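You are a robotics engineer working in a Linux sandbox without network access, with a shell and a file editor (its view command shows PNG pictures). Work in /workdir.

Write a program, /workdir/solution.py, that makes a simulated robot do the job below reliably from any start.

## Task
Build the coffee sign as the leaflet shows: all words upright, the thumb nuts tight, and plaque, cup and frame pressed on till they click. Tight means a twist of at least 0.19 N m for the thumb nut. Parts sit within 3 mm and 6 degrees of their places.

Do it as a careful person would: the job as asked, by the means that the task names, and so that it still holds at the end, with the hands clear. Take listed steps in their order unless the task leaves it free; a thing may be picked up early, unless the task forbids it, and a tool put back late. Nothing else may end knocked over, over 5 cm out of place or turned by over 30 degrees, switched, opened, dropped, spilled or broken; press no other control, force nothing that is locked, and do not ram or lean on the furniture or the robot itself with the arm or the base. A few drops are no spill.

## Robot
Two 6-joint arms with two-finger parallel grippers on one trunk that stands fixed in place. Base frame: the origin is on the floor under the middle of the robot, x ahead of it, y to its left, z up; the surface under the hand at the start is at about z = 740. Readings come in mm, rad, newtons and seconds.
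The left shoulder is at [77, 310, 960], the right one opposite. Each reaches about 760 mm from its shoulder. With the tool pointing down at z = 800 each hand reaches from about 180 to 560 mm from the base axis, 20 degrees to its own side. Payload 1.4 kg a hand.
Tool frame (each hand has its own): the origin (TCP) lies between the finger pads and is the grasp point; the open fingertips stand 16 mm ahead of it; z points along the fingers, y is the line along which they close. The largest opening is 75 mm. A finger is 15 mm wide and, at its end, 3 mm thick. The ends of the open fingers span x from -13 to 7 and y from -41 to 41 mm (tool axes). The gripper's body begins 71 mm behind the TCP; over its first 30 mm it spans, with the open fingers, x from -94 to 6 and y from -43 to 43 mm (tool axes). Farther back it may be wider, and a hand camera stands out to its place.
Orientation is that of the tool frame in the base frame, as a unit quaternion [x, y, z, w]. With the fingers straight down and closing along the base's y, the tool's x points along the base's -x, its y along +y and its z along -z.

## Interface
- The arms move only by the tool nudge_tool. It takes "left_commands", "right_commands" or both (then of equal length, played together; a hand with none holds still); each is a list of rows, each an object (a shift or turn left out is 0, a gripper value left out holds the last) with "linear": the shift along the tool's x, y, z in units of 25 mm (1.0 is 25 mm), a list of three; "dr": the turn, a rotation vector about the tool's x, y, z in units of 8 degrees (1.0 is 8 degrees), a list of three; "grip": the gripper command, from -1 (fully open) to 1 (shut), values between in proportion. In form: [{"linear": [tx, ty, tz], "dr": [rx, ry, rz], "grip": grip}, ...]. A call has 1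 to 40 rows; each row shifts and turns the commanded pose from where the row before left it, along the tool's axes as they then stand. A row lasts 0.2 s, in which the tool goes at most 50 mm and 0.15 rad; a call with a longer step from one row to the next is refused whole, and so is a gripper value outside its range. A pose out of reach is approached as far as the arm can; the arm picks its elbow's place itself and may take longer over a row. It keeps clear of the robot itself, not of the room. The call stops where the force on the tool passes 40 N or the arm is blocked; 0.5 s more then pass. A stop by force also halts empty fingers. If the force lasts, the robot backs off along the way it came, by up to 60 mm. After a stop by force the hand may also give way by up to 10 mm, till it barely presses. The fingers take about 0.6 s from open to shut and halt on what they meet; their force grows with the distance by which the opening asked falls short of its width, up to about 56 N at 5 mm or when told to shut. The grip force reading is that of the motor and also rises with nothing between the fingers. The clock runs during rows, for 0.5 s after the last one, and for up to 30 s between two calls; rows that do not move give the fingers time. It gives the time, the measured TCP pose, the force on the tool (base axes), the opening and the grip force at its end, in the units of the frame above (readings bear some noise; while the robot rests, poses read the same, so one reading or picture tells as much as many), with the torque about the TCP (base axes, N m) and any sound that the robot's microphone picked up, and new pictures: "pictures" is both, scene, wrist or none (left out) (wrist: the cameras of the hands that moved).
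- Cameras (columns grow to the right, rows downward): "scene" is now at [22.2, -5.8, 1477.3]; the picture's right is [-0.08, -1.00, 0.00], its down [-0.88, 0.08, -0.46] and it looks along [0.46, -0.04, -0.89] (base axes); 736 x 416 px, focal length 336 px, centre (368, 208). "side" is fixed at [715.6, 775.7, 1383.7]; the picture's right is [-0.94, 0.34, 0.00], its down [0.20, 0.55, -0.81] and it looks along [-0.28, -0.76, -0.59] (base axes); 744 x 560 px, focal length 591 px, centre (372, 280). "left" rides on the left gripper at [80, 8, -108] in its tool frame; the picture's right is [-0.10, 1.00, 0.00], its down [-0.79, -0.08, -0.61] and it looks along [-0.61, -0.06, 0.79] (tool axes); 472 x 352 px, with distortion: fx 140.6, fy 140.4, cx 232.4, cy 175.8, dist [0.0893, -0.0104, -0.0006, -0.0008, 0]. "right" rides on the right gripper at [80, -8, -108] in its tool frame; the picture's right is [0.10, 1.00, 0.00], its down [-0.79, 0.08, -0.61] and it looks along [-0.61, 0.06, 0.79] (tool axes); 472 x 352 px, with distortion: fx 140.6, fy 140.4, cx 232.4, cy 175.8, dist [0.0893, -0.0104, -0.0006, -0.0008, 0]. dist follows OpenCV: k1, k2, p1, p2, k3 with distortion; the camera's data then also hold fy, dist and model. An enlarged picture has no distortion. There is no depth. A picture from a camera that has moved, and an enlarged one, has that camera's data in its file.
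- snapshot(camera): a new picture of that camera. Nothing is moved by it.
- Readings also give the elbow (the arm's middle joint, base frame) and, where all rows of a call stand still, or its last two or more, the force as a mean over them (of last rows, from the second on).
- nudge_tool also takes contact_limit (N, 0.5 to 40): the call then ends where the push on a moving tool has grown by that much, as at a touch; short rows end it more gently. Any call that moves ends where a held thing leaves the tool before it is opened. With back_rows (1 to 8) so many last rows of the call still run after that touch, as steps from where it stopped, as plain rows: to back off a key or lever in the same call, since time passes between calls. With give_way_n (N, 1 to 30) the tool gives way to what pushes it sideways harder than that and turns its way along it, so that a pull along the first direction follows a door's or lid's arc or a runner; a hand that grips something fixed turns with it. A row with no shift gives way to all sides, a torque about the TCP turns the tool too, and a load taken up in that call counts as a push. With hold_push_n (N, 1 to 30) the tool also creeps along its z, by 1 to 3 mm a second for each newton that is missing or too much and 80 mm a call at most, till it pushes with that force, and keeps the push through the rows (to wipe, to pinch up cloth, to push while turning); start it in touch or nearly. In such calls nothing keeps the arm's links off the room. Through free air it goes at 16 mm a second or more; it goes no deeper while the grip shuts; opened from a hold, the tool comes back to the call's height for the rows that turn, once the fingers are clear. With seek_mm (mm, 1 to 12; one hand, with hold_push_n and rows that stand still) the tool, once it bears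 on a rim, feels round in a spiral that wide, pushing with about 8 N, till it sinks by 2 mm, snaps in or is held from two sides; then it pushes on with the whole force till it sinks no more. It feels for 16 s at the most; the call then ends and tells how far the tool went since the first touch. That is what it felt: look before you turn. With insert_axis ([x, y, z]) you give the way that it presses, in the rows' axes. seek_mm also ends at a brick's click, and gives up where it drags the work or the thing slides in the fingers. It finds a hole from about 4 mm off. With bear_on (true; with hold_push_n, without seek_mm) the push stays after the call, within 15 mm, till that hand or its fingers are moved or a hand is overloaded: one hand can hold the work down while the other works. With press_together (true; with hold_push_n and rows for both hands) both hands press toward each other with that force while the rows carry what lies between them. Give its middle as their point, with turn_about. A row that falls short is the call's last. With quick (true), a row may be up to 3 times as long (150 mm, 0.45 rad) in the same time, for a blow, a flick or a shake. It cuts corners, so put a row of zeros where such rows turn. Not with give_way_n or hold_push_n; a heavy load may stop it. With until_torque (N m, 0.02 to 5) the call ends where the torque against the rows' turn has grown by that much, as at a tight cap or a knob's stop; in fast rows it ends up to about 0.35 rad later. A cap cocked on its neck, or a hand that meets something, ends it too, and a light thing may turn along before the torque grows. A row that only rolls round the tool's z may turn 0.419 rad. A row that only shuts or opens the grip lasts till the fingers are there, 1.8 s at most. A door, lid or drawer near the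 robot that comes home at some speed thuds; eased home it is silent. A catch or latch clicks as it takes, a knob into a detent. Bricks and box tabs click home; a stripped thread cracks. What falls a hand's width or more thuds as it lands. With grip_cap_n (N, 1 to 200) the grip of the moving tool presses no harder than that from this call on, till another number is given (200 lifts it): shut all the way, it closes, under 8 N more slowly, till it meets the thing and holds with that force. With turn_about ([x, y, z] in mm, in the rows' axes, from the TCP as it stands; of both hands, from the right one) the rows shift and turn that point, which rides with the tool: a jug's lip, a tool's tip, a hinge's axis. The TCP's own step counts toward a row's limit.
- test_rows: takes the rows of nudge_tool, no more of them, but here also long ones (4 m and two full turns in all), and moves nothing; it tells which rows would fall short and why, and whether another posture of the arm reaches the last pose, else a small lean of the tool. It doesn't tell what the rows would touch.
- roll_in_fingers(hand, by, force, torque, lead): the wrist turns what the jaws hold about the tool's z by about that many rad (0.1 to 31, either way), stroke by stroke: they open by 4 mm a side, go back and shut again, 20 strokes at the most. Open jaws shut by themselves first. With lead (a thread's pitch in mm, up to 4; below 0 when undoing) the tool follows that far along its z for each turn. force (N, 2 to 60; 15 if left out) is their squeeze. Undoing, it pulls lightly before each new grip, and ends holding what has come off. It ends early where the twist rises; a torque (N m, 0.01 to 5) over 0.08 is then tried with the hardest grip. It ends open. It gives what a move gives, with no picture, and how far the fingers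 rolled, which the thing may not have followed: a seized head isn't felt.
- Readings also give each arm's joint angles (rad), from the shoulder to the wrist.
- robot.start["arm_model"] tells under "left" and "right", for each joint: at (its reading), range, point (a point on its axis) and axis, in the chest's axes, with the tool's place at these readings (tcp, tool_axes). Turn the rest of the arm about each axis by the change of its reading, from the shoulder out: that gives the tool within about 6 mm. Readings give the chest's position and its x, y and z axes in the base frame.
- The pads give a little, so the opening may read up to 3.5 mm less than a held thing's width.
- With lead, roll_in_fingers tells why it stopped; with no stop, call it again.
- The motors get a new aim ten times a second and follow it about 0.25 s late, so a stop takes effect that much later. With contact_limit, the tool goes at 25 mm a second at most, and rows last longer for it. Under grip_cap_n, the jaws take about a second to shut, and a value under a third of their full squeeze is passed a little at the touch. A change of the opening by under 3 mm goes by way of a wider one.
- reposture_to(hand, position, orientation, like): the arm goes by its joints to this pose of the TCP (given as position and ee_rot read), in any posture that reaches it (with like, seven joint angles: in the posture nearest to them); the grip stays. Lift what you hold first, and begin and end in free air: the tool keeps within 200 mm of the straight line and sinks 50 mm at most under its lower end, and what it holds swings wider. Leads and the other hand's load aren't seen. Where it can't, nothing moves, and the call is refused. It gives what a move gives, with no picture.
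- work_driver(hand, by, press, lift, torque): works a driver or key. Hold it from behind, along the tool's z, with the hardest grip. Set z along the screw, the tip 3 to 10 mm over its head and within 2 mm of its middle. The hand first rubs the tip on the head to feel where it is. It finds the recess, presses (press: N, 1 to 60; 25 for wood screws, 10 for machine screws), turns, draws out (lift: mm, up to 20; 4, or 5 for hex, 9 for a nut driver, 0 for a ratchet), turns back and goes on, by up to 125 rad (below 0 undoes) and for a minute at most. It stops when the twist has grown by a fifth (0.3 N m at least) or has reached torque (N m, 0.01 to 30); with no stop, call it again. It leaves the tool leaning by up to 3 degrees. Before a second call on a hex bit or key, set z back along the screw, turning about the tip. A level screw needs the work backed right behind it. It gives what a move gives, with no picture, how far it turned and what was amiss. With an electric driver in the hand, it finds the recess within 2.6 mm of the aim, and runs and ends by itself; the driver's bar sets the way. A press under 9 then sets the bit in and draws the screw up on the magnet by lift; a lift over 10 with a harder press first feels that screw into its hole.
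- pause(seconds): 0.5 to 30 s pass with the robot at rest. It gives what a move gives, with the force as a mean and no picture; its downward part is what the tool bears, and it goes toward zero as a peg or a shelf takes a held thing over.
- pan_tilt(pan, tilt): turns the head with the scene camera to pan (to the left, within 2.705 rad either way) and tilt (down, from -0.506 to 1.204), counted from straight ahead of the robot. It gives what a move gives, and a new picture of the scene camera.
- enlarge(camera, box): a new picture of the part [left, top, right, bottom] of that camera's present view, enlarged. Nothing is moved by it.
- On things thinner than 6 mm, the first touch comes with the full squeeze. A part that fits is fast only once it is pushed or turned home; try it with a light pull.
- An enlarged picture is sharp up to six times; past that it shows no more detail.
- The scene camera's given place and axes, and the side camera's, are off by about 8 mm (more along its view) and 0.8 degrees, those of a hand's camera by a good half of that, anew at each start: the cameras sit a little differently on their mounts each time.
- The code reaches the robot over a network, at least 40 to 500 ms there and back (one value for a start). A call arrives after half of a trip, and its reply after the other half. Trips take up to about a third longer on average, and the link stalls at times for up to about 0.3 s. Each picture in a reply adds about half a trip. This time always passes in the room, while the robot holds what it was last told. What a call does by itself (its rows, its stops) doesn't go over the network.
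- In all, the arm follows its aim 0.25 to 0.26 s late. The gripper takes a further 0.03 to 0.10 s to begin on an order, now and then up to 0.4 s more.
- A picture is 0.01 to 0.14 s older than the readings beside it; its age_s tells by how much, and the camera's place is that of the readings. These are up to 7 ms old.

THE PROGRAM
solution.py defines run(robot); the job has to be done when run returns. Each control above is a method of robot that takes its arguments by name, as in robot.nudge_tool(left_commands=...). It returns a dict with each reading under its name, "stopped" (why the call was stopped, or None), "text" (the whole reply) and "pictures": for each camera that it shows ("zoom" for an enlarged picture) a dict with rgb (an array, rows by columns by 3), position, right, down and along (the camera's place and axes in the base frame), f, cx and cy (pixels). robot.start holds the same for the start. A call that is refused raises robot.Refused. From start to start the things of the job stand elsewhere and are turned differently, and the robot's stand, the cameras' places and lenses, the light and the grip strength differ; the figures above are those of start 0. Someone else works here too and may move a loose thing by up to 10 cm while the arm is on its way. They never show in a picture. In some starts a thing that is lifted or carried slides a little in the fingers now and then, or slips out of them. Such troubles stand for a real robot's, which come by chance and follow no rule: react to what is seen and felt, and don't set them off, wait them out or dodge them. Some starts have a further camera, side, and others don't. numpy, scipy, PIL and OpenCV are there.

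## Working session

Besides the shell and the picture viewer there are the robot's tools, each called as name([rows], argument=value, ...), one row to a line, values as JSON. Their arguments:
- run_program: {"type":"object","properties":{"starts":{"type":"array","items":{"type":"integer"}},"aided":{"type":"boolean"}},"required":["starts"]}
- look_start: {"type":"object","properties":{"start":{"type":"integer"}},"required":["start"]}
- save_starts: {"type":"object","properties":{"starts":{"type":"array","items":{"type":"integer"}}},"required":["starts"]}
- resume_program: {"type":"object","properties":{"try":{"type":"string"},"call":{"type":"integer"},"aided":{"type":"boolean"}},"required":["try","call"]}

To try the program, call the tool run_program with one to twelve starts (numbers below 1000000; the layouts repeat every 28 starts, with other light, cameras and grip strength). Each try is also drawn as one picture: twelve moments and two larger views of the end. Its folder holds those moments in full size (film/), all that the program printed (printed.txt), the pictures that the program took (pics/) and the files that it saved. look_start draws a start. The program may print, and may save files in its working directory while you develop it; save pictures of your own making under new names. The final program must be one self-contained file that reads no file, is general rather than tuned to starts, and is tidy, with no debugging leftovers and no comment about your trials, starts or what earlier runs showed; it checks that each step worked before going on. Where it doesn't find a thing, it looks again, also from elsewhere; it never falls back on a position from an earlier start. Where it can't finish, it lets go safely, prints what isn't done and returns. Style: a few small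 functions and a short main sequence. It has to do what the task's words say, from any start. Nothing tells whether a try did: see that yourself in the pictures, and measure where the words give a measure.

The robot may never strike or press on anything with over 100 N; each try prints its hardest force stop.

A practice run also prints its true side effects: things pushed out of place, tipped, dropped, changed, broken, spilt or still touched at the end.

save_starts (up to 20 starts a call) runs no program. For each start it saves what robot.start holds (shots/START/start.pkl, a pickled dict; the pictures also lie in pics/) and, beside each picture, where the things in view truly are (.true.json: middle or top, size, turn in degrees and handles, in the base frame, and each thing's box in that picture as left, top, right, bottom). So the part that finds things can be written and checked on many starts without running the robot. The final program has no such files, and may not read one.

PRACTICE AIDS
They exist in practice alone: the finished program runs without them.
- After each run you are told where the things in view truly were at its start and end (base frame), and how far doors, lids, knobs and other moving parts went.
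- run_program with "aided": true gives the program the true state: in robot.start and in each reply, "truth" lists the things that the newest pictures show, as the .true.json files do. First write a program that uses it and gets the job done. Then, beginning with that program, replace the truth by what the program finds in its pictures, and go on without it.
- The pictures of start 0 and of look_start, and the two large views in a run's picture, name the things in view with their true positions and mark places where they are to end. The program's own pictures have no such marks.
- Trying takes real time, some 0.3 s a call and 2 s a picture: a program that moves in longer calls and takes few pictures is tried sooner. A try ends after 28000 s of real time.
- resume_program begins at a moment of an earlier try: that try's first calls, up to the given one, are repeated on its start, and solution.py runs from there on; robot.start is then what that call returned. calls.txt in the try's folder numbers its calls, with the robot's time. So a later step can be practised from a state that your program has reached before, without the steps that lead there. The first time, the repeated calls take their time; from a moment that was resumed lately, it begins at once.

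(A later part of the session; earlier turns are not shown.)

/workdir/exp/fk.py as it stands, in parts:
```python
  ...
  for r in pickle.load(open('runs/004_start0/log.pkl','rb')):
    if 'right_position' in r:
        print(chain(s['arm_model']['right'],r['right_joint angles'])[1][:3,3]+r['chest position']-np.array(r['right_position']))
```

View /workdir/pics/a.png

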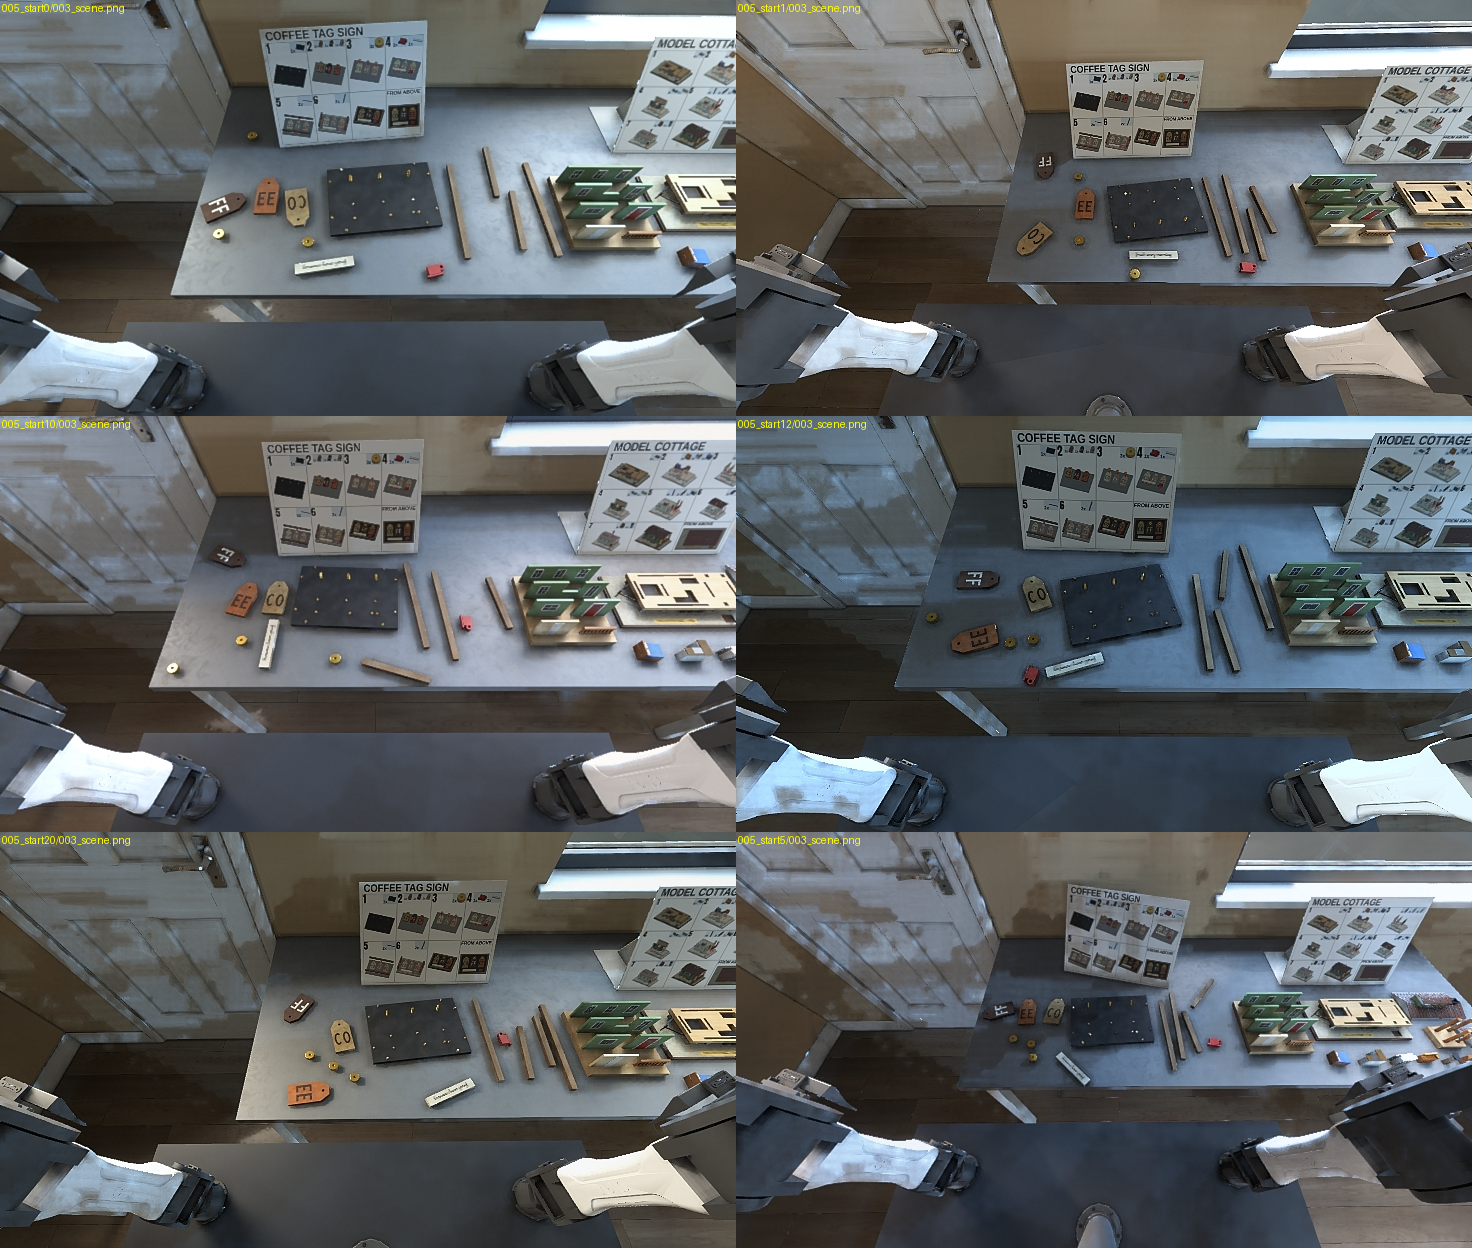

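View /workdir/pics/b.png

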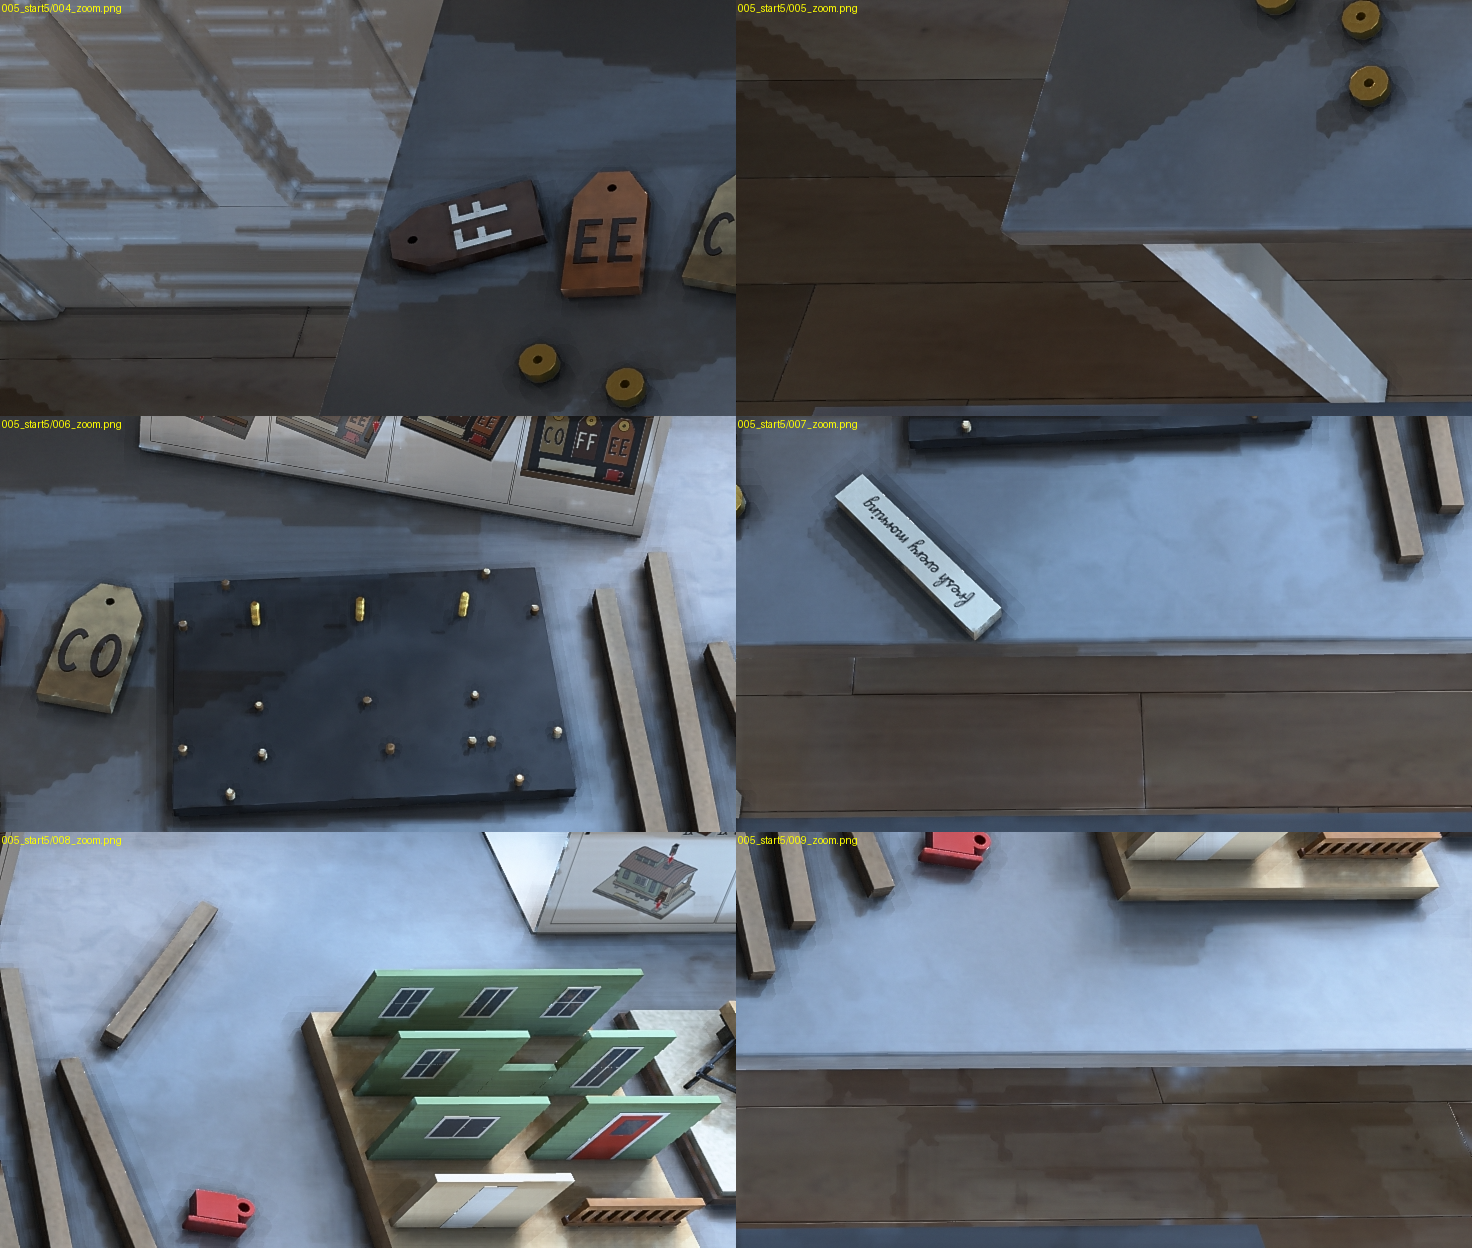

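```bash
cd /workdir; cat > src/a_geom.py <<'E'
"""Builds the coffee tag sign: tags, thumb nuts, plaque, cup and frame, in the leaflet's order.

Everything is located by fitting the edges of simple solid models to enlarged pictures.
Lengths are in mm, angles in rad, poses are 4 x 4 matrices.
"""
import itertools

import cv2
import numpy as np
from scipy import ndimage
from scipy.spatial import ConvexHull
from scipy.spatial.transform import Rotation

DEG = np.pi / 180
TABLE = 740.0


class Failure(Exception):
    """A step did not work."""


# ---------------------------------------------------------------- poses

def pose(shift=(0, 0, 0), turn=(0, 0, 0)):
    T = np.eye(4)
    T[:3, :3] = Rotation.from_rotvec(turn).as_matrix()
    T[:3, 3] = shift
    return T


def flat(x, y, yaw=0.0, z=TABLE):
    return pose((x, y, z), (0, 0, yaw))


def inv(T):
    return np.linalg.inv(T)


def twist(T):
    """A pose as six numbers: its shift and its rotation vector."""
    return np.r_[T[:3, 3], Rotation.from_matrix(T[:3, :3]).as_rotvec()]


def untwist(six):
    return pose(six[:3], six[3:])


def apply(T, points):
    return np.asarray(points, float) @ T[:3, :3].T + T[:3, 3]


def raised(T, height):
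    return pose((0, 0, height)) @ T


def yaw_of(T):
    return np.arctan2(T[1, 0], T[0, 0])


def unit(v):
    return v / (np.linalg.norm(v, axis=-1, keepdims=True) + 1e-12)


def length(v):
    return np.linalg.norm(v, axis=-1)


E
cat > src/b_shape.py <<'E'
# ---------------------------------------------------------------- solid models

WARM, DARK, LIGHT, PLAIN = range(4)     # how a surface differs from what is seen behind it


def circle(x, y, radius, corners=16):
    angles = np.arange(corners) * 2 * np.pi / corners
    return np.c_[x + radius * np.cos(angles), y + radius * np.sin(angles)]


def rectangle(x0, x1, y0, y1):
    return np.array([(x0, y0), (x1, y0), (x1, y1), (x0, y1)], float)


def prism(outline, *heights):
    return np.array([(x, y, z) for z in heights for x, y in outline], float)


def hull_edges(corners):
    """The edges of a convex solid: both ends and the normals of the two faces that meet there."""
    hull = ConvexHull(corners)
    for face, neighbours in enumerate(hull.neighbors):
        for k, other in enumerate(neighbours):
            normals = hull.equations[[face, other], :3]
            if face < other and normals[0] @ normals[1] < 0.9999:
                yield (*corners[np.delete(hull.simplices[face], k)], *normals[np.argsort(-normals[:, 2])])


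def hole_edges(x, y, z, radius):
    rim = prism(circle(x, y, radius, 24), z)
    for a, b in zip(rim, np.roll(rim, 1, axis=0)):
        yield a, b, np.array([0, 0, 1.0]), unit(np.array([x, y, z]) - (a + b) / 2)


class Shape:
    """Convex solids, each given as (corners, shade), with round holes; keeps points along their edges."""

    def __init__(self, solids, holes=(), spacing=2.0):
        edges = [(edge, shade, k) for k, (corners, shade) in enumerate(solids) for edge in hull_edges(corners)]
        edges += [(edge, LIGHT, -1) for hole in holes for edge in hole_edges(*hole)]
        rows = []
        for (a, b, upper, lower), shade, k in edges:
            count = max(1, round(length(b - a) / spacing))
            rows += [np.r_[a + (b - a) * (i + 0.5) / count, (b - a) / count, upper, lower, shade, k]
                     for i in range(count)]
        rows = np.array(rows)
        self.points, self.steps, self.upper, self.lower = np.split(rows[:, :12], 4, axis=1)
        self.shade, self.solid = rows[:, 12:].T.astype(int)
        self.solids = [corners for corners, _ in solids]
        self.faces = [np.unique(ConvexHull(corners).equations.round(5), axis=0) for corners in self.solids]
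        self.corners = np.vstack(self.solids)
        self.outline = self.corners[ConvexHull(self.corners[:, :2]).vertices, :2]

    def hides(self, eye, points, margin):
        """Which points lie behind the shape, grown by the margin, as seen from the eye."""
        hidden = np.zeros(len(points), bool)
        rays = eye - points
        for corners, faces in zip(self.solids, self.faces):
            middle = corners.mean(0)
            near = np.flatnonzero(length(np.cross(middle - points, unit(rays)))
                                  < length(corners - middle).max() + 2 * abs(margin))
            gap = points[near] @ faces[:, :3].T + faces[:, 3] - margin
            rate = rays[near] @ faces[:, :3].T + 1e-9
            enter = np.where(rate < 0, -gap / rate, 0).max(1, initial=0)
            leave = np.where(rate > 0, -gap / rate, 1).min(1, initial=1)
            hidden[near] |= enter < leave
        return hidden

    def edges_seen(self, eye):
        """The edge points that show from the eye, and whether each lies on the shape's outline."""
        rays = eye - self.points
        upper, lower = (rays * self.upper).sum(1) > 0, (rays * self.lower).sum(1) > 0
        sharp = (self.upper * self.lower).sum(1) < 0.5
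        seen = np.flatnonzero((upper != lower) | (upper & sharp))
        lifted = self.points[seen] + 0.3 * unit(self.upper[seen] + self.lower[seen])
        seen = seen[~self.hides(eye, lifted, -0.05)]
        return seen, (upper != lower)[seen]


E
cat > src/c_kit.py <<'E'
# ---------------------------------------------------------------- the kit

BOARD_TOP, STUD_TOP, TAG_THICK, THICK = 12.0, 37.0, 10.0, 14.0
STUDS = [(x, 57.0) for x in (-78.4, 0, 78.4)]
TAG_PEGS = [(x, -20.0) for x, _ in STUDS]
SNAP_PEGS = ([(sx * 100.8, sy * 92.5) for sx in (-1, 1) for sy in (-1, 1)]
             + [(sx * 132.5, sy * 55.0) for sx in (-1, 1) for sy in (-1, 1)]
             + [(-77.0, -62.0), (13.0, -62.0), (71.0, -60.0), (85.0, -60.0)])
TAG_HOLE = 38.0


def pin(x, y, top, chamfer):
    return np.r_[prism(circle(x, y, 3.0), BOARD_TOP, top - 1.7), prism(circle(x, y, 3.0 - chamfer), top)], WARM


BOARD = Shape([(prism(rectangle(-140, 140, -100, 100), 0, BOARD_TOP), DARK)]
              + [pin(x, y, STUD_TOP, 1.0) for x, y in STUDS]
              + [pin(x, y, BOARD_TOP + 5, 1.5) for x, y in TAG_PEGS]
              + [pin(x, y, BOARD_TOP + 7, 1.5) for x, y in SNAP_PEGS], spacing=4.0)
TAG = Shape([(prism([(-28, -54), (28, -54), (28, 30), (12, 54), (-12, 54), (-28, 30)], 0, TAG_THICK), WARM)],
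            holes=[(0, TAG_HOLE, TAG_THICK, 3.6)])
NUT = Shape([(prism(circle(0, 0, 13, 12), 0, THICK), WARM)], holes=[(0, 0, THICK, 3.4)], spacing=1.5)
PLAQUE = Shape([(prism(rectangle(-68, 68, -12, 12), 0, THICK), LIGHT)])
CUP = Shape([(prism(rectangle(-14, 14, -11, 11), 0, THICK), WARM),
             (prism(rectangle(-19, 20, -15, -11), 0, THICK), WARM),
             (prism(circle(19.3, 2, 7.3, 24), 0, THICK), WARM)], holes=[(19.3, 2, THICK, 4.0)], spacing=1.5)
LONG_RAIL = Shape([(prism(rectangle(-140, 140, -7.5, 7.5), 0, THICK), WARM)], spacing=2.5)
SHORT_RAIL = Shape([(prism(rectangle(-84.5, 84.5, -7.5, 7.5), 0, THICK), WARM)], spacing=2.5)


E
cat > src/d_fit.py <<'E'
# ---------------------------------------------------------------- fitting models to pictures

class Body:
    """Something with a pose, relative to its parent if it has one, and maybe with a shape."""

    def __init__(self, local, shape=None, parent=None, name=""):
        self.local, self.shape, self.parent, self.name = local, shape, parent, name

    @property
    def pose(self):
        return self.local if self.parent is None else self.parent.pose @ self.local

    def attach(self, parent):
        self.local, self.parent = (self.pose if parent is None else inv(parent.pose) @ self.pose), parent

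    def rides_on(self, other):
        return self is other or (self.parent is not None and self.parent.rides_on(other))


def camera_pose(picture):
    T = np.eye(4)
    T[:3, :3] = Rotation.from_matrix(np.c_[picture["right"], picture["down"], picture["along"]]).as_matrix()
    T[:3, 3] = picture["position"]
    return T


def sample(image, pixels):
    """The image's values at a two-dimensional array of pixel positions."""
    return cv2.remap(image, pixels.astype(np.float32), None, cv2.INTER_LINEAR, borderMode=cv2.BORDER_REPLICATE)


class View:
    """An undistorted picture together with the body of the camera that took it."""

    def __init__(self, picture, camera):
        self.camera, self.f = camera, picture["f"]
        self.centre = np.array([picture["cx"], picture["cy"]]) - 0.5
        self.image = cv2.GaussianBlur(np.float32(picture["rgb"]), (0, 0), 0.7)
        self.size = np.array(self.image.shape[1::-1])

    def project(self, points):
        p = apply(inv(self.camera.pose), points)
        return self.f * p[..., :2] / np.maximum(p[..., 2:], 1e-3) + self.centre

    def contains(self, pixels, border=4):
        return ((pixels > border) & (pixels < self.size - 1 - border)).all(-1)


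def warmth(colour):
    return np.log((colour[..., 0] + 12) / (colour[..., 2] + 12))


def lightness(colour):
    return np.log(colour.mean(-1) + 12)


class Trace:
    """A body's visible edge points in one view, each with the picture's edges that lie across it."""

    def __init__(self, view, body, others, reach):
        self.view, self.body = view, body
        shape, T, eye = body.shape, body.pose, view.camera.pose[:3, 3]
        seen, outer = shape.edges_seen(apply(inv(T), eye))
        points = apply(T, shape.points[seen])
        keep = view.contains(view.project(points))
        for other in others:
            if other is not body and keep.any():
                back = inv(other.pose)
                keep[keep] = ~other.shape.hides(apply(back, eye), apply(back, points[keep]), 0.4)
        seen, outer, points = seen[keep], outer[keep], points[keep]
        self.seen, self.outer = seen, outer
        self.pixels = view.project(points)
        along = view.project(points + shape.steps[seen] @ T[:3, :3].T) - self.pixels
        self.span = length(along)
        outward = np.where(outer[:, None] & (shape.solid[seen, None] >= 0),
                           shape.lower[seen] + shape.upper[seen], shape.lower[seen])
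        outward = view.project(points + 0.1 * outward @ T[:3, :3].T) - self.pixels
        self.across = unit(along) @ np.array([[0, 1], [-1, 0]])
        self.across *= np.where((self.across * outward).sum(1) < 0, -1, 1)[:, None]
        if len(seen):
            self.find_edges(np.where(outer | (shape.solid[seen] < 0), shape.shade[seen], PLAIN), int(reach) + 4)

    def find_edges(self, shade, reach):
        """Sets offsets and merits: where the strongest few edges cross each point's normal, and how good they are."""
        steps = np.arange(-reach, reach + 1.0)
        line = self.pixels[:, None] + steps[:, None] * self.across[:, None]
        side = (self.across @ np.array([[0, 1.2], [-1.2, 0]]))[:, None]
        colour = sum(sample(self.view.image, line + k * side) for k in (-1, 0, 1)) / 3
        slope = length(np.gradient(colour, axis=1))
        inner, outer = np.roll(colour, 2, axis=1), np.roll(colour, -2, axis=1)
        warmer, lighter = warmth(inner) - warmth(outer), lightness(inner) - lightness(outer)
        cue = np.choose(shade[:, None], [warmer / 0.08, -lighter / 0.1, np.maximum(lighter, warmer) / 0.08,
                                         0.7 + lighter])
        contrast = slope / (length(colour) + 40)
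        merit = contrast ** 2 / (contrast ** 2 + 0.035 ** 2) * np.clip(cue, 0.15, 1)
        merit *= (slope == ndimage.maximum_filter1d(slope, 5, axis=1)) & (abs(steps) < reach - 1)
        before, after = np.roll(slope, 1, axis=1), np.roll(slope, -1, axis=1)
        fine = np.clip(0.5 * (after - before) / np.maximum(2 * slope - before - after, 1e-6), -0.5, 0.5)
        best = np.argsort(-merit, axis=1)[:, :5]
        self.offsets = np.take_along_axis(steps + fine, best, axis=1)
        self.merits = np.take_along_axis(merit, best, axis=1)

    def points(self):
        return apply(self.body.pose, self.body.shape.points[self.seen])

    def match(self, blur):
        """For each point the distance to its likeliest edge (px), and the belief that it has one."""
        moved = ((self.view.project(self.points()) - self.pixels) * self.across).sum(1)
        gaps = self.offsets - moved[:, None]
        odds = self.merits * np.exp(-0.5 * (gaps / blur) ** 2)
        best = np.arange(len(gaps)), odds.argmax(1)
        return gaps[best], odds[best] / (odds[best] + 0.15) * 1.15

    def slopes(self, mover):
        """How far each point goes across its edge (px) for each of a body's six small motions."""
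        sign = self.body.rides_on(mover) - self.view.camera.rides_on(mover)
        camera, points = self.view.camera.pose, self.points()
        p = apply(inv(camera), points)
        pull = np.c_[self.across, -(self.across * p[:, :2]).sum(1) / p[:, 2]] * self.view.f / p[:, 2:]
        pull = pull @ camera[:3, :3].T @ mover.pose[:3, :3]
        return sign * np.c_[pull, np.cross(apply(inv(mover.pose), points), pull)]


class Fit:
    """Moves the free bodies till the models' edges lie on the pictures' edges.

    free gives each body that may move the spread (six numbers, in its own axes) of its present pose;
    screens only hide things; reach is how far off the edges may be at first (px).
    """

    def __init__(self, views, bodies, free, screens=(), reach=12):
        self.free = list(free)
        self.priors = [body.local.copy() for body in free]
        self.firmness = 1 / np.concatenate([*free.values(), []]) ** 2
        self.information = np.diag(self.firmness)
        blur = reach / 2
        while True:
            traces = [Trace(view, body, [*bodies, *screens], 2.5 * blur) for view in views for body in bodies]
            self.traces = [trace for trace in traces if len(trace.seen)]
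            for shrink in (1, 1, 0.8, 0.65, 0.5) if free else ():
                self.step(max(blur * shrink, 0.8))
            if blur <= 1.5:
                break
            blur = max(blur / 2.5, 1.0)

    def step(self, blur):
        drift = np.concatenate([twist(inv(prior) @ body.local) for prior, body in zip(self.priors, self.free)])
        self.information, pull = np.diag(self.firmness), -self.firmness * drift
        for trace in self.traces:
            gaps, belief = trace.match(blur)
            slopes = np.hstack([trace.slopes(body) for body in self.free])
            weighted = slopes.T * belief * np.minimum(trace.span, 8) / (8 * blur ** 2)
            self.information, pull = self.information + weighted @ slopes, pull + weighted @ gaps
        for body, six in zip(self.free, np.linalg.solve(self.information, pull).reshape(-1, 6)):
            body.local = body.local @ untwist(six)

    def support(self, body, view=None):
        """The share of a body's visible edges that the pictures confirm."""
        traces = [t for t in self.traces if t.body is body and view in (None, t.view)]
        return sum(t.match(1.0)[1] @ t.span for t in traces) / (sum(t.span.sum() for t in traces) + 10)

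    def covariance(self, body):
        k = 6 * self.free.index(body)
        return np.linalg.inv(self.information)[k:k + 6, k:k + 6]


def spread(shift, turn):
    return np.r_[np.ones(3) * shift, np.ones(3) * turn * DEG]


def sliding(shift, turn):
    """The spread of a thing that lies flat on the table."""
    return spread((shift, shift, 0.01), np.array([0.001, 0.001, turn]))


E
cat > tools/lib.py <<'E'
import glob,json,pickle,sys,os
src=''.join(open(f).read() for f in sorted(glob.glob('/workdir/src/[a-y]_*.py')))
exec(compile(src,'/workdir/_all.py','exec')); open('/workdir/_all.py','w').write(src)
from PIL import Image
np.set_printoptions(precision=2,suppress=True,linewidth=200)
def load(path):
    j=json.load(open(path[:-4]+'.json')); j['rgb']=np.array(Image.open(path).convert('RGB')); return j
def draw(fit,view,scale=2):
    im=cv2.resize(np.clip(255*(view.image/255)**.8,0,255).astype(np.uint8),None,fx=scale,fy=scale,interpolation=cv2.INTER_CUBIC)
    for t in fit.traces:
        if t.view is view:
            g,b=t.match(1.0)
            for p,bb in zip(view.project(t.points()),b):
                cv2.circle(im,tuple((((p+.5)*scale-.5)*16).astype(int)),14,(0,255,0) if bb>.5 else (255,0,255),-1,cv2.LINE_AA,4)
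    return im
def save(ims,cols,out='/workdir/pics/a.png'):
    w=max(i.shape[1] for i in ims);h=max(i.shape[0] for i in ims)
    M=Image.new('RGB',(w*cols,h*((len(ims)+cols-1)//cols)))
    for j,im in enumerate(ims): M.paste(Image.fromarray(im),((j%cols)*w,(j//cols)*h))
    M.save(out)
def tw(T):
    t=twist(T); t[3:]/=DEG; return t
SH={'sign board':BOARD,'letter tag':TAG,'long frame rail':LONG_RAIL,'short frame rail':SHORT_RAIL,'word plaque':PLAQUE,'cup ornament':CUP,'thumb nut':NUT}
def truth(start):
    th={}
    for f in glob.glob(f'/workdir/shots/{start%28}/pics/*.true.json'):
        for t in json.load(open(f))['things']: th[(t['name'],tuple(t['centre']))]=t
    out=[]
    for (n,c),t in sorted(th.items()):
        if n in SH:
            T=flat(c[0],c[1],(t['yaw']+(90 if n.startswith('short') else 0))*DEG)
            if n.startswith('cup'): T=T@pose((-3.8,2,0))
            out.append(Body(T,SH[n],name=n))
    return out
E
cat > exp/t1.py <<'E'
exec(open('/workdir/tools/lib.py').read())
import time
for st in (0,1,10,12,20,5):
    bodies=truth(st); T0=[b.pose for b in bodies]
    pics=[load(f) for f in sorted(glob.glob(f'runs/005_start{st}/pics/*zoom.png'))]
    cam=Body(camera_pose(pics[0])); C0=cam.pose
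    views=[View(p,cam) for p in pics]
    t=time.time()
    Fit(views,bodies,{cam:spread(8,.8)},reach=40)
    f=Fit(views,bodies,{cam:spread(8,.8),**{b:sliding(.5,.5) for b in bodies}},reach=5)
    print(st,time.time()-t,tw(inv(C0)@cam.pose),np.array([f.support(b) for b in bodies]))
    print(np.array([tw(inv(a)@b.pose)[[0,1,5]] for a,b in zip(T0,bodies)]).T)
save([draw(f,views[i],1) for i in (0,2,3,4)],2)
E
python3 exp/t1.py
```

```text
0 1.2462100982666016 [-7.03  0.24 -6.55  0.04  0.68 -0.14] [0.85 0.89 0.95 0.85 0.88 0.82 0.78 0.76 0.84 0.77 0.71 0.77 0.97]
[[-0.18 -0.34 -0.13  0.18 -0.32  0.05  0.02  0.34 -0.34  0.25  0.23 -0.17 -0.36]
 [ 0.05 -0.6  -0.16  0.17 -0.08 -0.19  0.71 -0.31  0.46 -0.33  0.43 -0.35  0.62]
 [-0.3   0.2  -0.1   0.06 -0.32 -0.37  0.13 -0.13 -0.09  0.02  0.04  0.    0.09]]
1 1.300936222076416 [ 2.62 -8.48  1.38  0.17 -1.41  0.02] [0.83 0.95 0.96 0.86 0.81 0.73 0.85 0.84 0.8  0.85 0.86 0.82 0.96]
[[ 1.    0.44  0.03  0.06  0.28 -0.09  0.47  0.06  0.04 -0.09 -0.35 -0.01 -0.05]
 [ 0.09  0.15  0.26  0.03  0.36 -0.04  0.21  0.07 -0.49 -0.22 -0.13  0.23 -0.02]
 [ 0.18 -0.14 -0.24 -0.29  0.16  0.13 -0.22 -0.09  0.05 -0.01 -0.01 -0.01 -0.08]]
10 1.4633426666259766 [ -9.06   5.52 -13.81   0.37  -0.37   0.13] [0.86 0.93 0.92 0.92 0.87 0.82 0.95 0.7  0.84 0.65 0.78 0.8  0.95]
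[[ 0.36 -0.45 -0.7  -0.38 -0.23 -0.18 -0.26 -0.37 -0.33 -0.28 -0.23 -0.01 -0.06]
 [ 0.16  0.08  0.51  0.29  0.16 -0.29  0.17  0.39  0.7  -0.7  -0.49  0.31 -0.12]
 [-0.22  0.14  0.38 -0.01  0.45 -0.36 -0.36 -0.25  0.41  0.02  0.    0.   -0.11]]
12 1.2095165252685547 [-7.15 -5.72 -7.33 -0.75  0.12 -0.13] [0.8  0.88 0.98 0.81 0.84 0.86 0.79 0.81 0.78 0.81 0.88 0.76 0.97]
[[ 0.27 -0.23  0.33 -0.57 -0.1   0.22  0.17 -0.15  0.06  0.29 -0.02 -0.07 -0.03]
 [ 0.37  0.03  0.06  0.08  0.18  0.41  0.01  0.09  0.89 -0.33  0.43  0.1   0.28]
 [ 0.29 -0.26  0.34  0.14 -0.39  0.26 -0.17 -0.11  0.34  0.01 -0.02 -0.01  0.38]]
20 1.2122087478637695 [ 0.12  3.85 -4.84  0.85 -0.14  0.51] [0.8  0.91 0.96 0.85 0.8  0.96 0.95 0.88 0.84 0.82 0.83 0.8  0.97]
[[ 0.53  0.17  0.53  0.55 -0.07  0.4  -0.67 -0.01 -0.02 -0.19  0.11  0.42  0.2 ]
 [ 0.2   0.37  0.21  0.15  0.37  0.34  0.08  0.64  0.72  0.56 -0.   -0.27 -0.08]
 [-0.17  0.18  0.42 -0.2   0.4  -0.38  0.31 -0.16 -0.41  0.01  0.01  0.01 -0.15]]
5 1.2550320625305176 [ 5.5   0.49 -2.07 -0.43  0.65  0.22] [0.77 0.94 0.93 0.85 0.77 0.78 0.77 0.83 0.73 0.82 0.82 0.76 0.81]
[[ 0.2  -0.02 -0.65  0.18 -0.32  0.08 -0.41 -0.51 -0.03 -0.48  0.38  0.61  0.5 ]
 [ 0.02 -0.09  0.36  0.07 -0.08 -0.45  0.12  0.3   1.28  0.24 -0.33  0.02  0.14]
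 [ 0.25 -0.25 -0.32 -0.48 -0.37 -0.06 -0.25 -0.12 -0.02  0.    0.03  0.01 -0.38]]
```

View /workdir/pics/a.png

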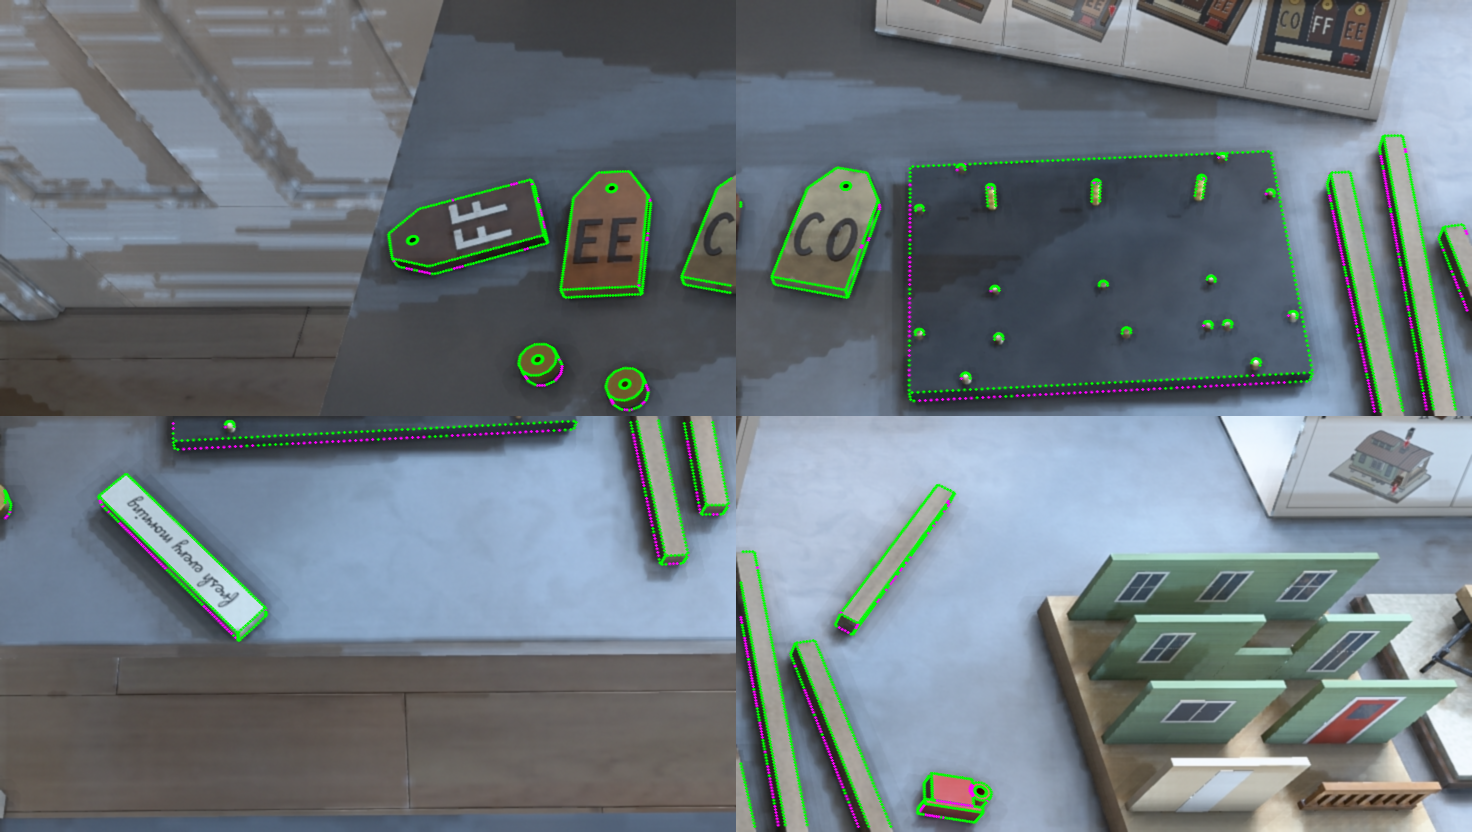

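```bash
cd /workdir; cat > exp/t2.py <<'E'
exec(open('/workdir/tools/lib.py').read())
bodies=truth(0); board=[b for b in bodies if b.shape is BOARD][0]
def group(files):
    pics=[load(f) for f in files]; cam=Body(camera_pose(pics[0])); cam.C0=cam.pose
    return cam,[View(p,cam) for p in pics]
P='runs/003_start0/pics/%03d_zoom.png'; Q='runs/004_start0/pics/%03d_zoom.png'
G=[group(sorted(glob.glob('runs/005_start0/pics/*zoom.png'))),group([P%i for i in range(9,14)]),group([P%i for i in range(14,21)])]
for cam,v in G: 
    if cam is G[2][0]: Fit(v[:1],bodies,{cam:spread(8,.8)},reach=60)
    Fit(v,bodies,{cam:spread(8,.8)},reach=50); print(tw(inv(cam.C0)@cam.pose))
H=[group([Q%i for i in ii]) for ii in ([61],[66],[71],[76],[80],[85,87,88,89])]
ims=[]
for cam,v in H:
    Fit(v[:2],bodies,{cam:spread(8,3)},reach=50); f=Fit(v,bodies,{cam:spread(8,3)},reach=15); 
    print(cam.pose[:3,3]-cam.C0[:3,3],tw(cam.pose@inv(cam.C0))[3:],f.support(board),np.sqrt(np.diag(f.covariance(cam)))*[1,1,1,57,57,57]); ims.append(draw(f,v[0],1))
save(ims,3)
views=sum((v for c,v in G+H),[])
free={**{c:spread(8,2) for c,v in G+H},**{b:sliding(2,2) for b in bodies if b is not board}}
f=Fit(views,bodies,free,reach=8)
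# shape parameters
par={}
def add(n,sh,fn): par[n]=(sh,fn)
ex,ey,ez=np.eye(3)
c=lambda m:m[:,None]*1.0
pins=np.array(STUDS+TAG_PEGS+SNAP_PEGS)
for k in range(18):
    add(f'pin{pins[k]}x',BOARD,lambda p,s,k=k:c(s==k+1)*ex); add(f'pin{pins[k]}y',BOARD,lambda p,s,k=k:c(s==k+1)*ey)
rad=lambda p,s:np.c_[unit(p[:,:2]-pins[s-1]),0*s]
add('boardtop',BOARD,lambda p,s:c(abs(p[:,2]-BOARD_TOP)<.01)*ez)
for n,a,b in (('stud',1,3),('tagpeg',4,6),('peg',7,18)):
    add(n+'top',BOARD,lambda p,s,a=a,b=b:c((s>=a)&(s<=b)&(p[:,2]>BOARD_TOP+1))*ez); add(n+'r',BOARD,lambda p,s,a=a,b=b:c((s>=a)&(s<=b))*rad(p,s))
for n,sh in (('tag',TAG),('plaque',PLAQUE),('long',LONG_RAIL),('short',SHORT_RAIL),('nut',NUT)):
    m=sh.corners.max(0)
    for i,e in enumerate((ex,ey,ez)): add(n+'xyz'[i],sh,lambda p,s,e=e,m=m,i=i:c((s>=0)|(i==2))*p/m*e)
add('tagchamf',TAG,lambda p,s:c((s>=0)&(p[:,1]>30.1)&(p[:,1]<53.9))*ey)
add('taghole y',TAG,lambda p,s:c(s<0)*ey); add('taghole r',TAG,lambda p,s:c(s<0)*unit((p-[0,TAG_HOLE,0])*[1,1,0]))
add('nuthole r',NUT,lambda p,s:c(s<0)*unit(p*[1,1,0]))
add('cupx',CUP,lambda p,s:c(s==0)*p/14*ex);add('cupy',CUP,lambda p,s:c(s==0)*p/11*ey)
for k in (0,1,2): add(f'cupz{k}',CUP,lambda p,s,k=k:c(s%3==k)*p/14*ez)
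add('sauc x0',CUP,lambda p,s:c((s==1)&(p[:,0]<0))*ex);add('sauc x1',CUP,lambda p,s:c((s==1)&(p[:,0]>0))*ex);add('sauc y0',CUP,lambda p,s:c((s==1)&(p[:,1]<-13))*ey);add('sauc y1',CUP,lambda p,s:c((s==1)&(p[:,1]>-13))*ey)
add('hx',CUP,lambda p,s:c(s%3==2)*ex);add('hy',CUP,lambda p,s:c(s%3==2)*ey);add('hr',CUP,lambda p,s:c(s==2)*unit((p-[19,2,0])*[1,1,0]));add('hri',CUP,lambda p,s:c(s==-1)*unit((p-[19,2,0])*[1,1,0]))
rows=[];r=[];w=[]
kinds={id(c):k for k,(c,v) in zip([0,0,1]+[2]*6,G+H)}
for t in f.traces:
    g,b=t.match(1.5); sh=t.body.shape; s=t.slopes(t.body)[:,:3]
    cols=[(s*fn(sh.points[t.seen],sh.solid[t.seen])).sum(1) if S is sh else 0*g for S,fn in par.values()]
    intr=np.zeros((len(g),9)); k=kinds[id(t.view.camera)]
    intr[:,3*k]=((t.pixels-t.view.centre)*t.across).sum(1)/100; intr[:,3*k+1:3*k+3]=t.across
    rows.append(np.c_[np.array(cols).T,intr,np.hstack([t.slopes(x) for x in free])]); r.append(g); w.append(b*np.minimum(t.span,8)/8/.25)
A=np.vstack(rows);r=np.concatenate(r);w=np.concatenate(w)
Hs=(A.T*w)@A+np.diag(np.r_[np.ones(len(par)+9)*.1,f.firmness]); x=np.linalg.solve(Hs,(A.T*w)@r); sd=np.sqrt(np.diag(np.linalg.inv(Hs)))
print('; '.join(f'{n} {a:.2f}±{b:.2f}' for n,a,b in zip(list(par)+[a+b for a in ('scene','side','hand') for b in ('f%','cx','cy')],x,sd)))
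E
python3 exp/t2.py
```

```text
[-7.3  -6.04 -7.08 -0.39  0.7  -0.14]
[-6.84 -8.04 -7.06 -0.52  0.68 -0.12]
[-1.68  6.78 -9.55  0.46 -0.18 -0.56]
[ 9.65 -8.69 -3.19] [-1.9   1.58  2.76] 0.727822520805817 [0.34 0.31 0.09 0.07 0.05 0.04]
[ 9.78 -8.66 -2.57] [-1.57  2.11  2.76] 0.7660207884304119 [0.39 0.34 0.18 0.09 0.09 0.06]
[23.41  0.59  1.07] [-3.03  3.36  3.66] 0.45399884118877304 [0.27 0.67 0.18 0.17 0.06 0.05]
[10.15 -9.25 -7.24] [-2.39  3.66  3.33] 0.5956050653373159 [0.39 0.57 0.23 0.13 0.1  0.06]
[11.82 -5.95 -4.86] [-2.25  0.93  2.61] 0.7087490726831318 [0.33 0.43 0.14 0.08 0.05 0.04]
[11.7   2.94 -6.74] [-1.46  2.32  2.76] 0.7778250812336432 [0.12 0.11 0.05 0.03 0.03 0.02]
pin[-78.4  57. ]x 0.36±0.07; pin[-78.4  57. ]y 0.28±0.04; pin[ 0. 57.]x 0.12±0.06; pin[ 0. 57.]y 0.27±0.03; pin[78.4 57. ]x -0.16±0.04; pin[78.4 57. ]y 0.27±0.03; pin[-78.4 -20. ]x -0.43±0.10; pin[-78.4 -20. ]y 0.47±0.07; pin[  0. -20.]x -0.47±0.08; pin[  0. -20.]y 0.29±0.05; pin[ 78.4 -20. ]x -0.25±0.09; pin[ 78.4 -20. ]y 0.21±0.06; pin[-100.8  -92.5]x 0.25±0.13; pin[-100.8  -92.5]y 0.07±0.12; pin[-100.8   92.5]x 0.61±0.16; pin[-100.8   92.5]y 0.65±0.12; pin[100.8 -92.5]x -0.33±0.09; pin[100.8 -92.5]y 0.05±0.08; pin[100.8  92.5]x -0.08±0.07; pin[100.8  92.5]y 0.41±0.08; pin[-132.5  -55. ]x -0.28±0.10; pin[-132.5  -55. ]y 0.45±0.10; pin[-132.5   55. ]x -0.08±0.11; pin[-132.5   55. ]y 0.50±0.11; pin[132.5 -55. ]x 0.35±0.08; pin[132.5 -55. ]y -0.17±0.08; pin[132.5  55. ]x 0.18±0.06; pin[132.5  55. ]y 0.16±0.06; pin[-77. -62.]x 0.05±0.12; pin[-77. -62.]y 0.35±0.11; pin[ 13. -62.]x -0.33±0.07; pin[ 13. -62.]y 0.05±0.05; pin[ 71. -60.]x -0.17±0.05; pin[ 71. -60.]y -0.18±0.04; pin[ 85. -60.]x 0.09±0.07; pin[ 85. -60.]y 0.12±0.06; boardtop 1.40±0.03; studtop -0.04±0.05; studr 0.00±0.01; tagpegtop 0.76±0.08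; tagpegr -0.02±0.03; pegtop 0.85±0.05; pegr -0.03±0.02; tagx -0.03±0.01; tagy 0.09±0.02; tagz 0.40±0.02; plaquex 0.08±0.02; plaquey -0.02±0.01; plaquez -0.57±0.02; longx 0.31±0.03; longy -0.17±0.01; longz -0.02±0.02; shortx -0.07±0.05; shorty -0.14±0.02; shortz 0.11±0.03; nutx -0.03±0.01; nuty 0.10±0.01; nutz -0.32±0.03; tagchamf 0.01±0.03; taghole y 0.16±0.04; taghole r -0.02±0.02; nuthole r -0.06±0.01; cupx -0.03±0.02; cupy -0.07±0.01; cupz0 -0.20±0.03; cupz1 -0.35±0.03; cupz2 -0.45±0.03; sauc x0 -0.35±0.04; sauc x1 -0.54±0.05; sauc y0 -0.06±0.02; sauc y1 -0.03±0.02; hx -0.51±0.04; hy 0.04±0.03; hr 0.08±0.02; hri -0.02±0.02; scenef% 1.50±0.13; scenecx -0.12±0.09; scenecy -0.50±0.10; sidef% -0.02±0.08; sidecx 0.17±0.08; sidecy -0.21±0.07; handf% 0.24±0.09; handcx 0.31±0.07; handcy 0.01±0.08
```

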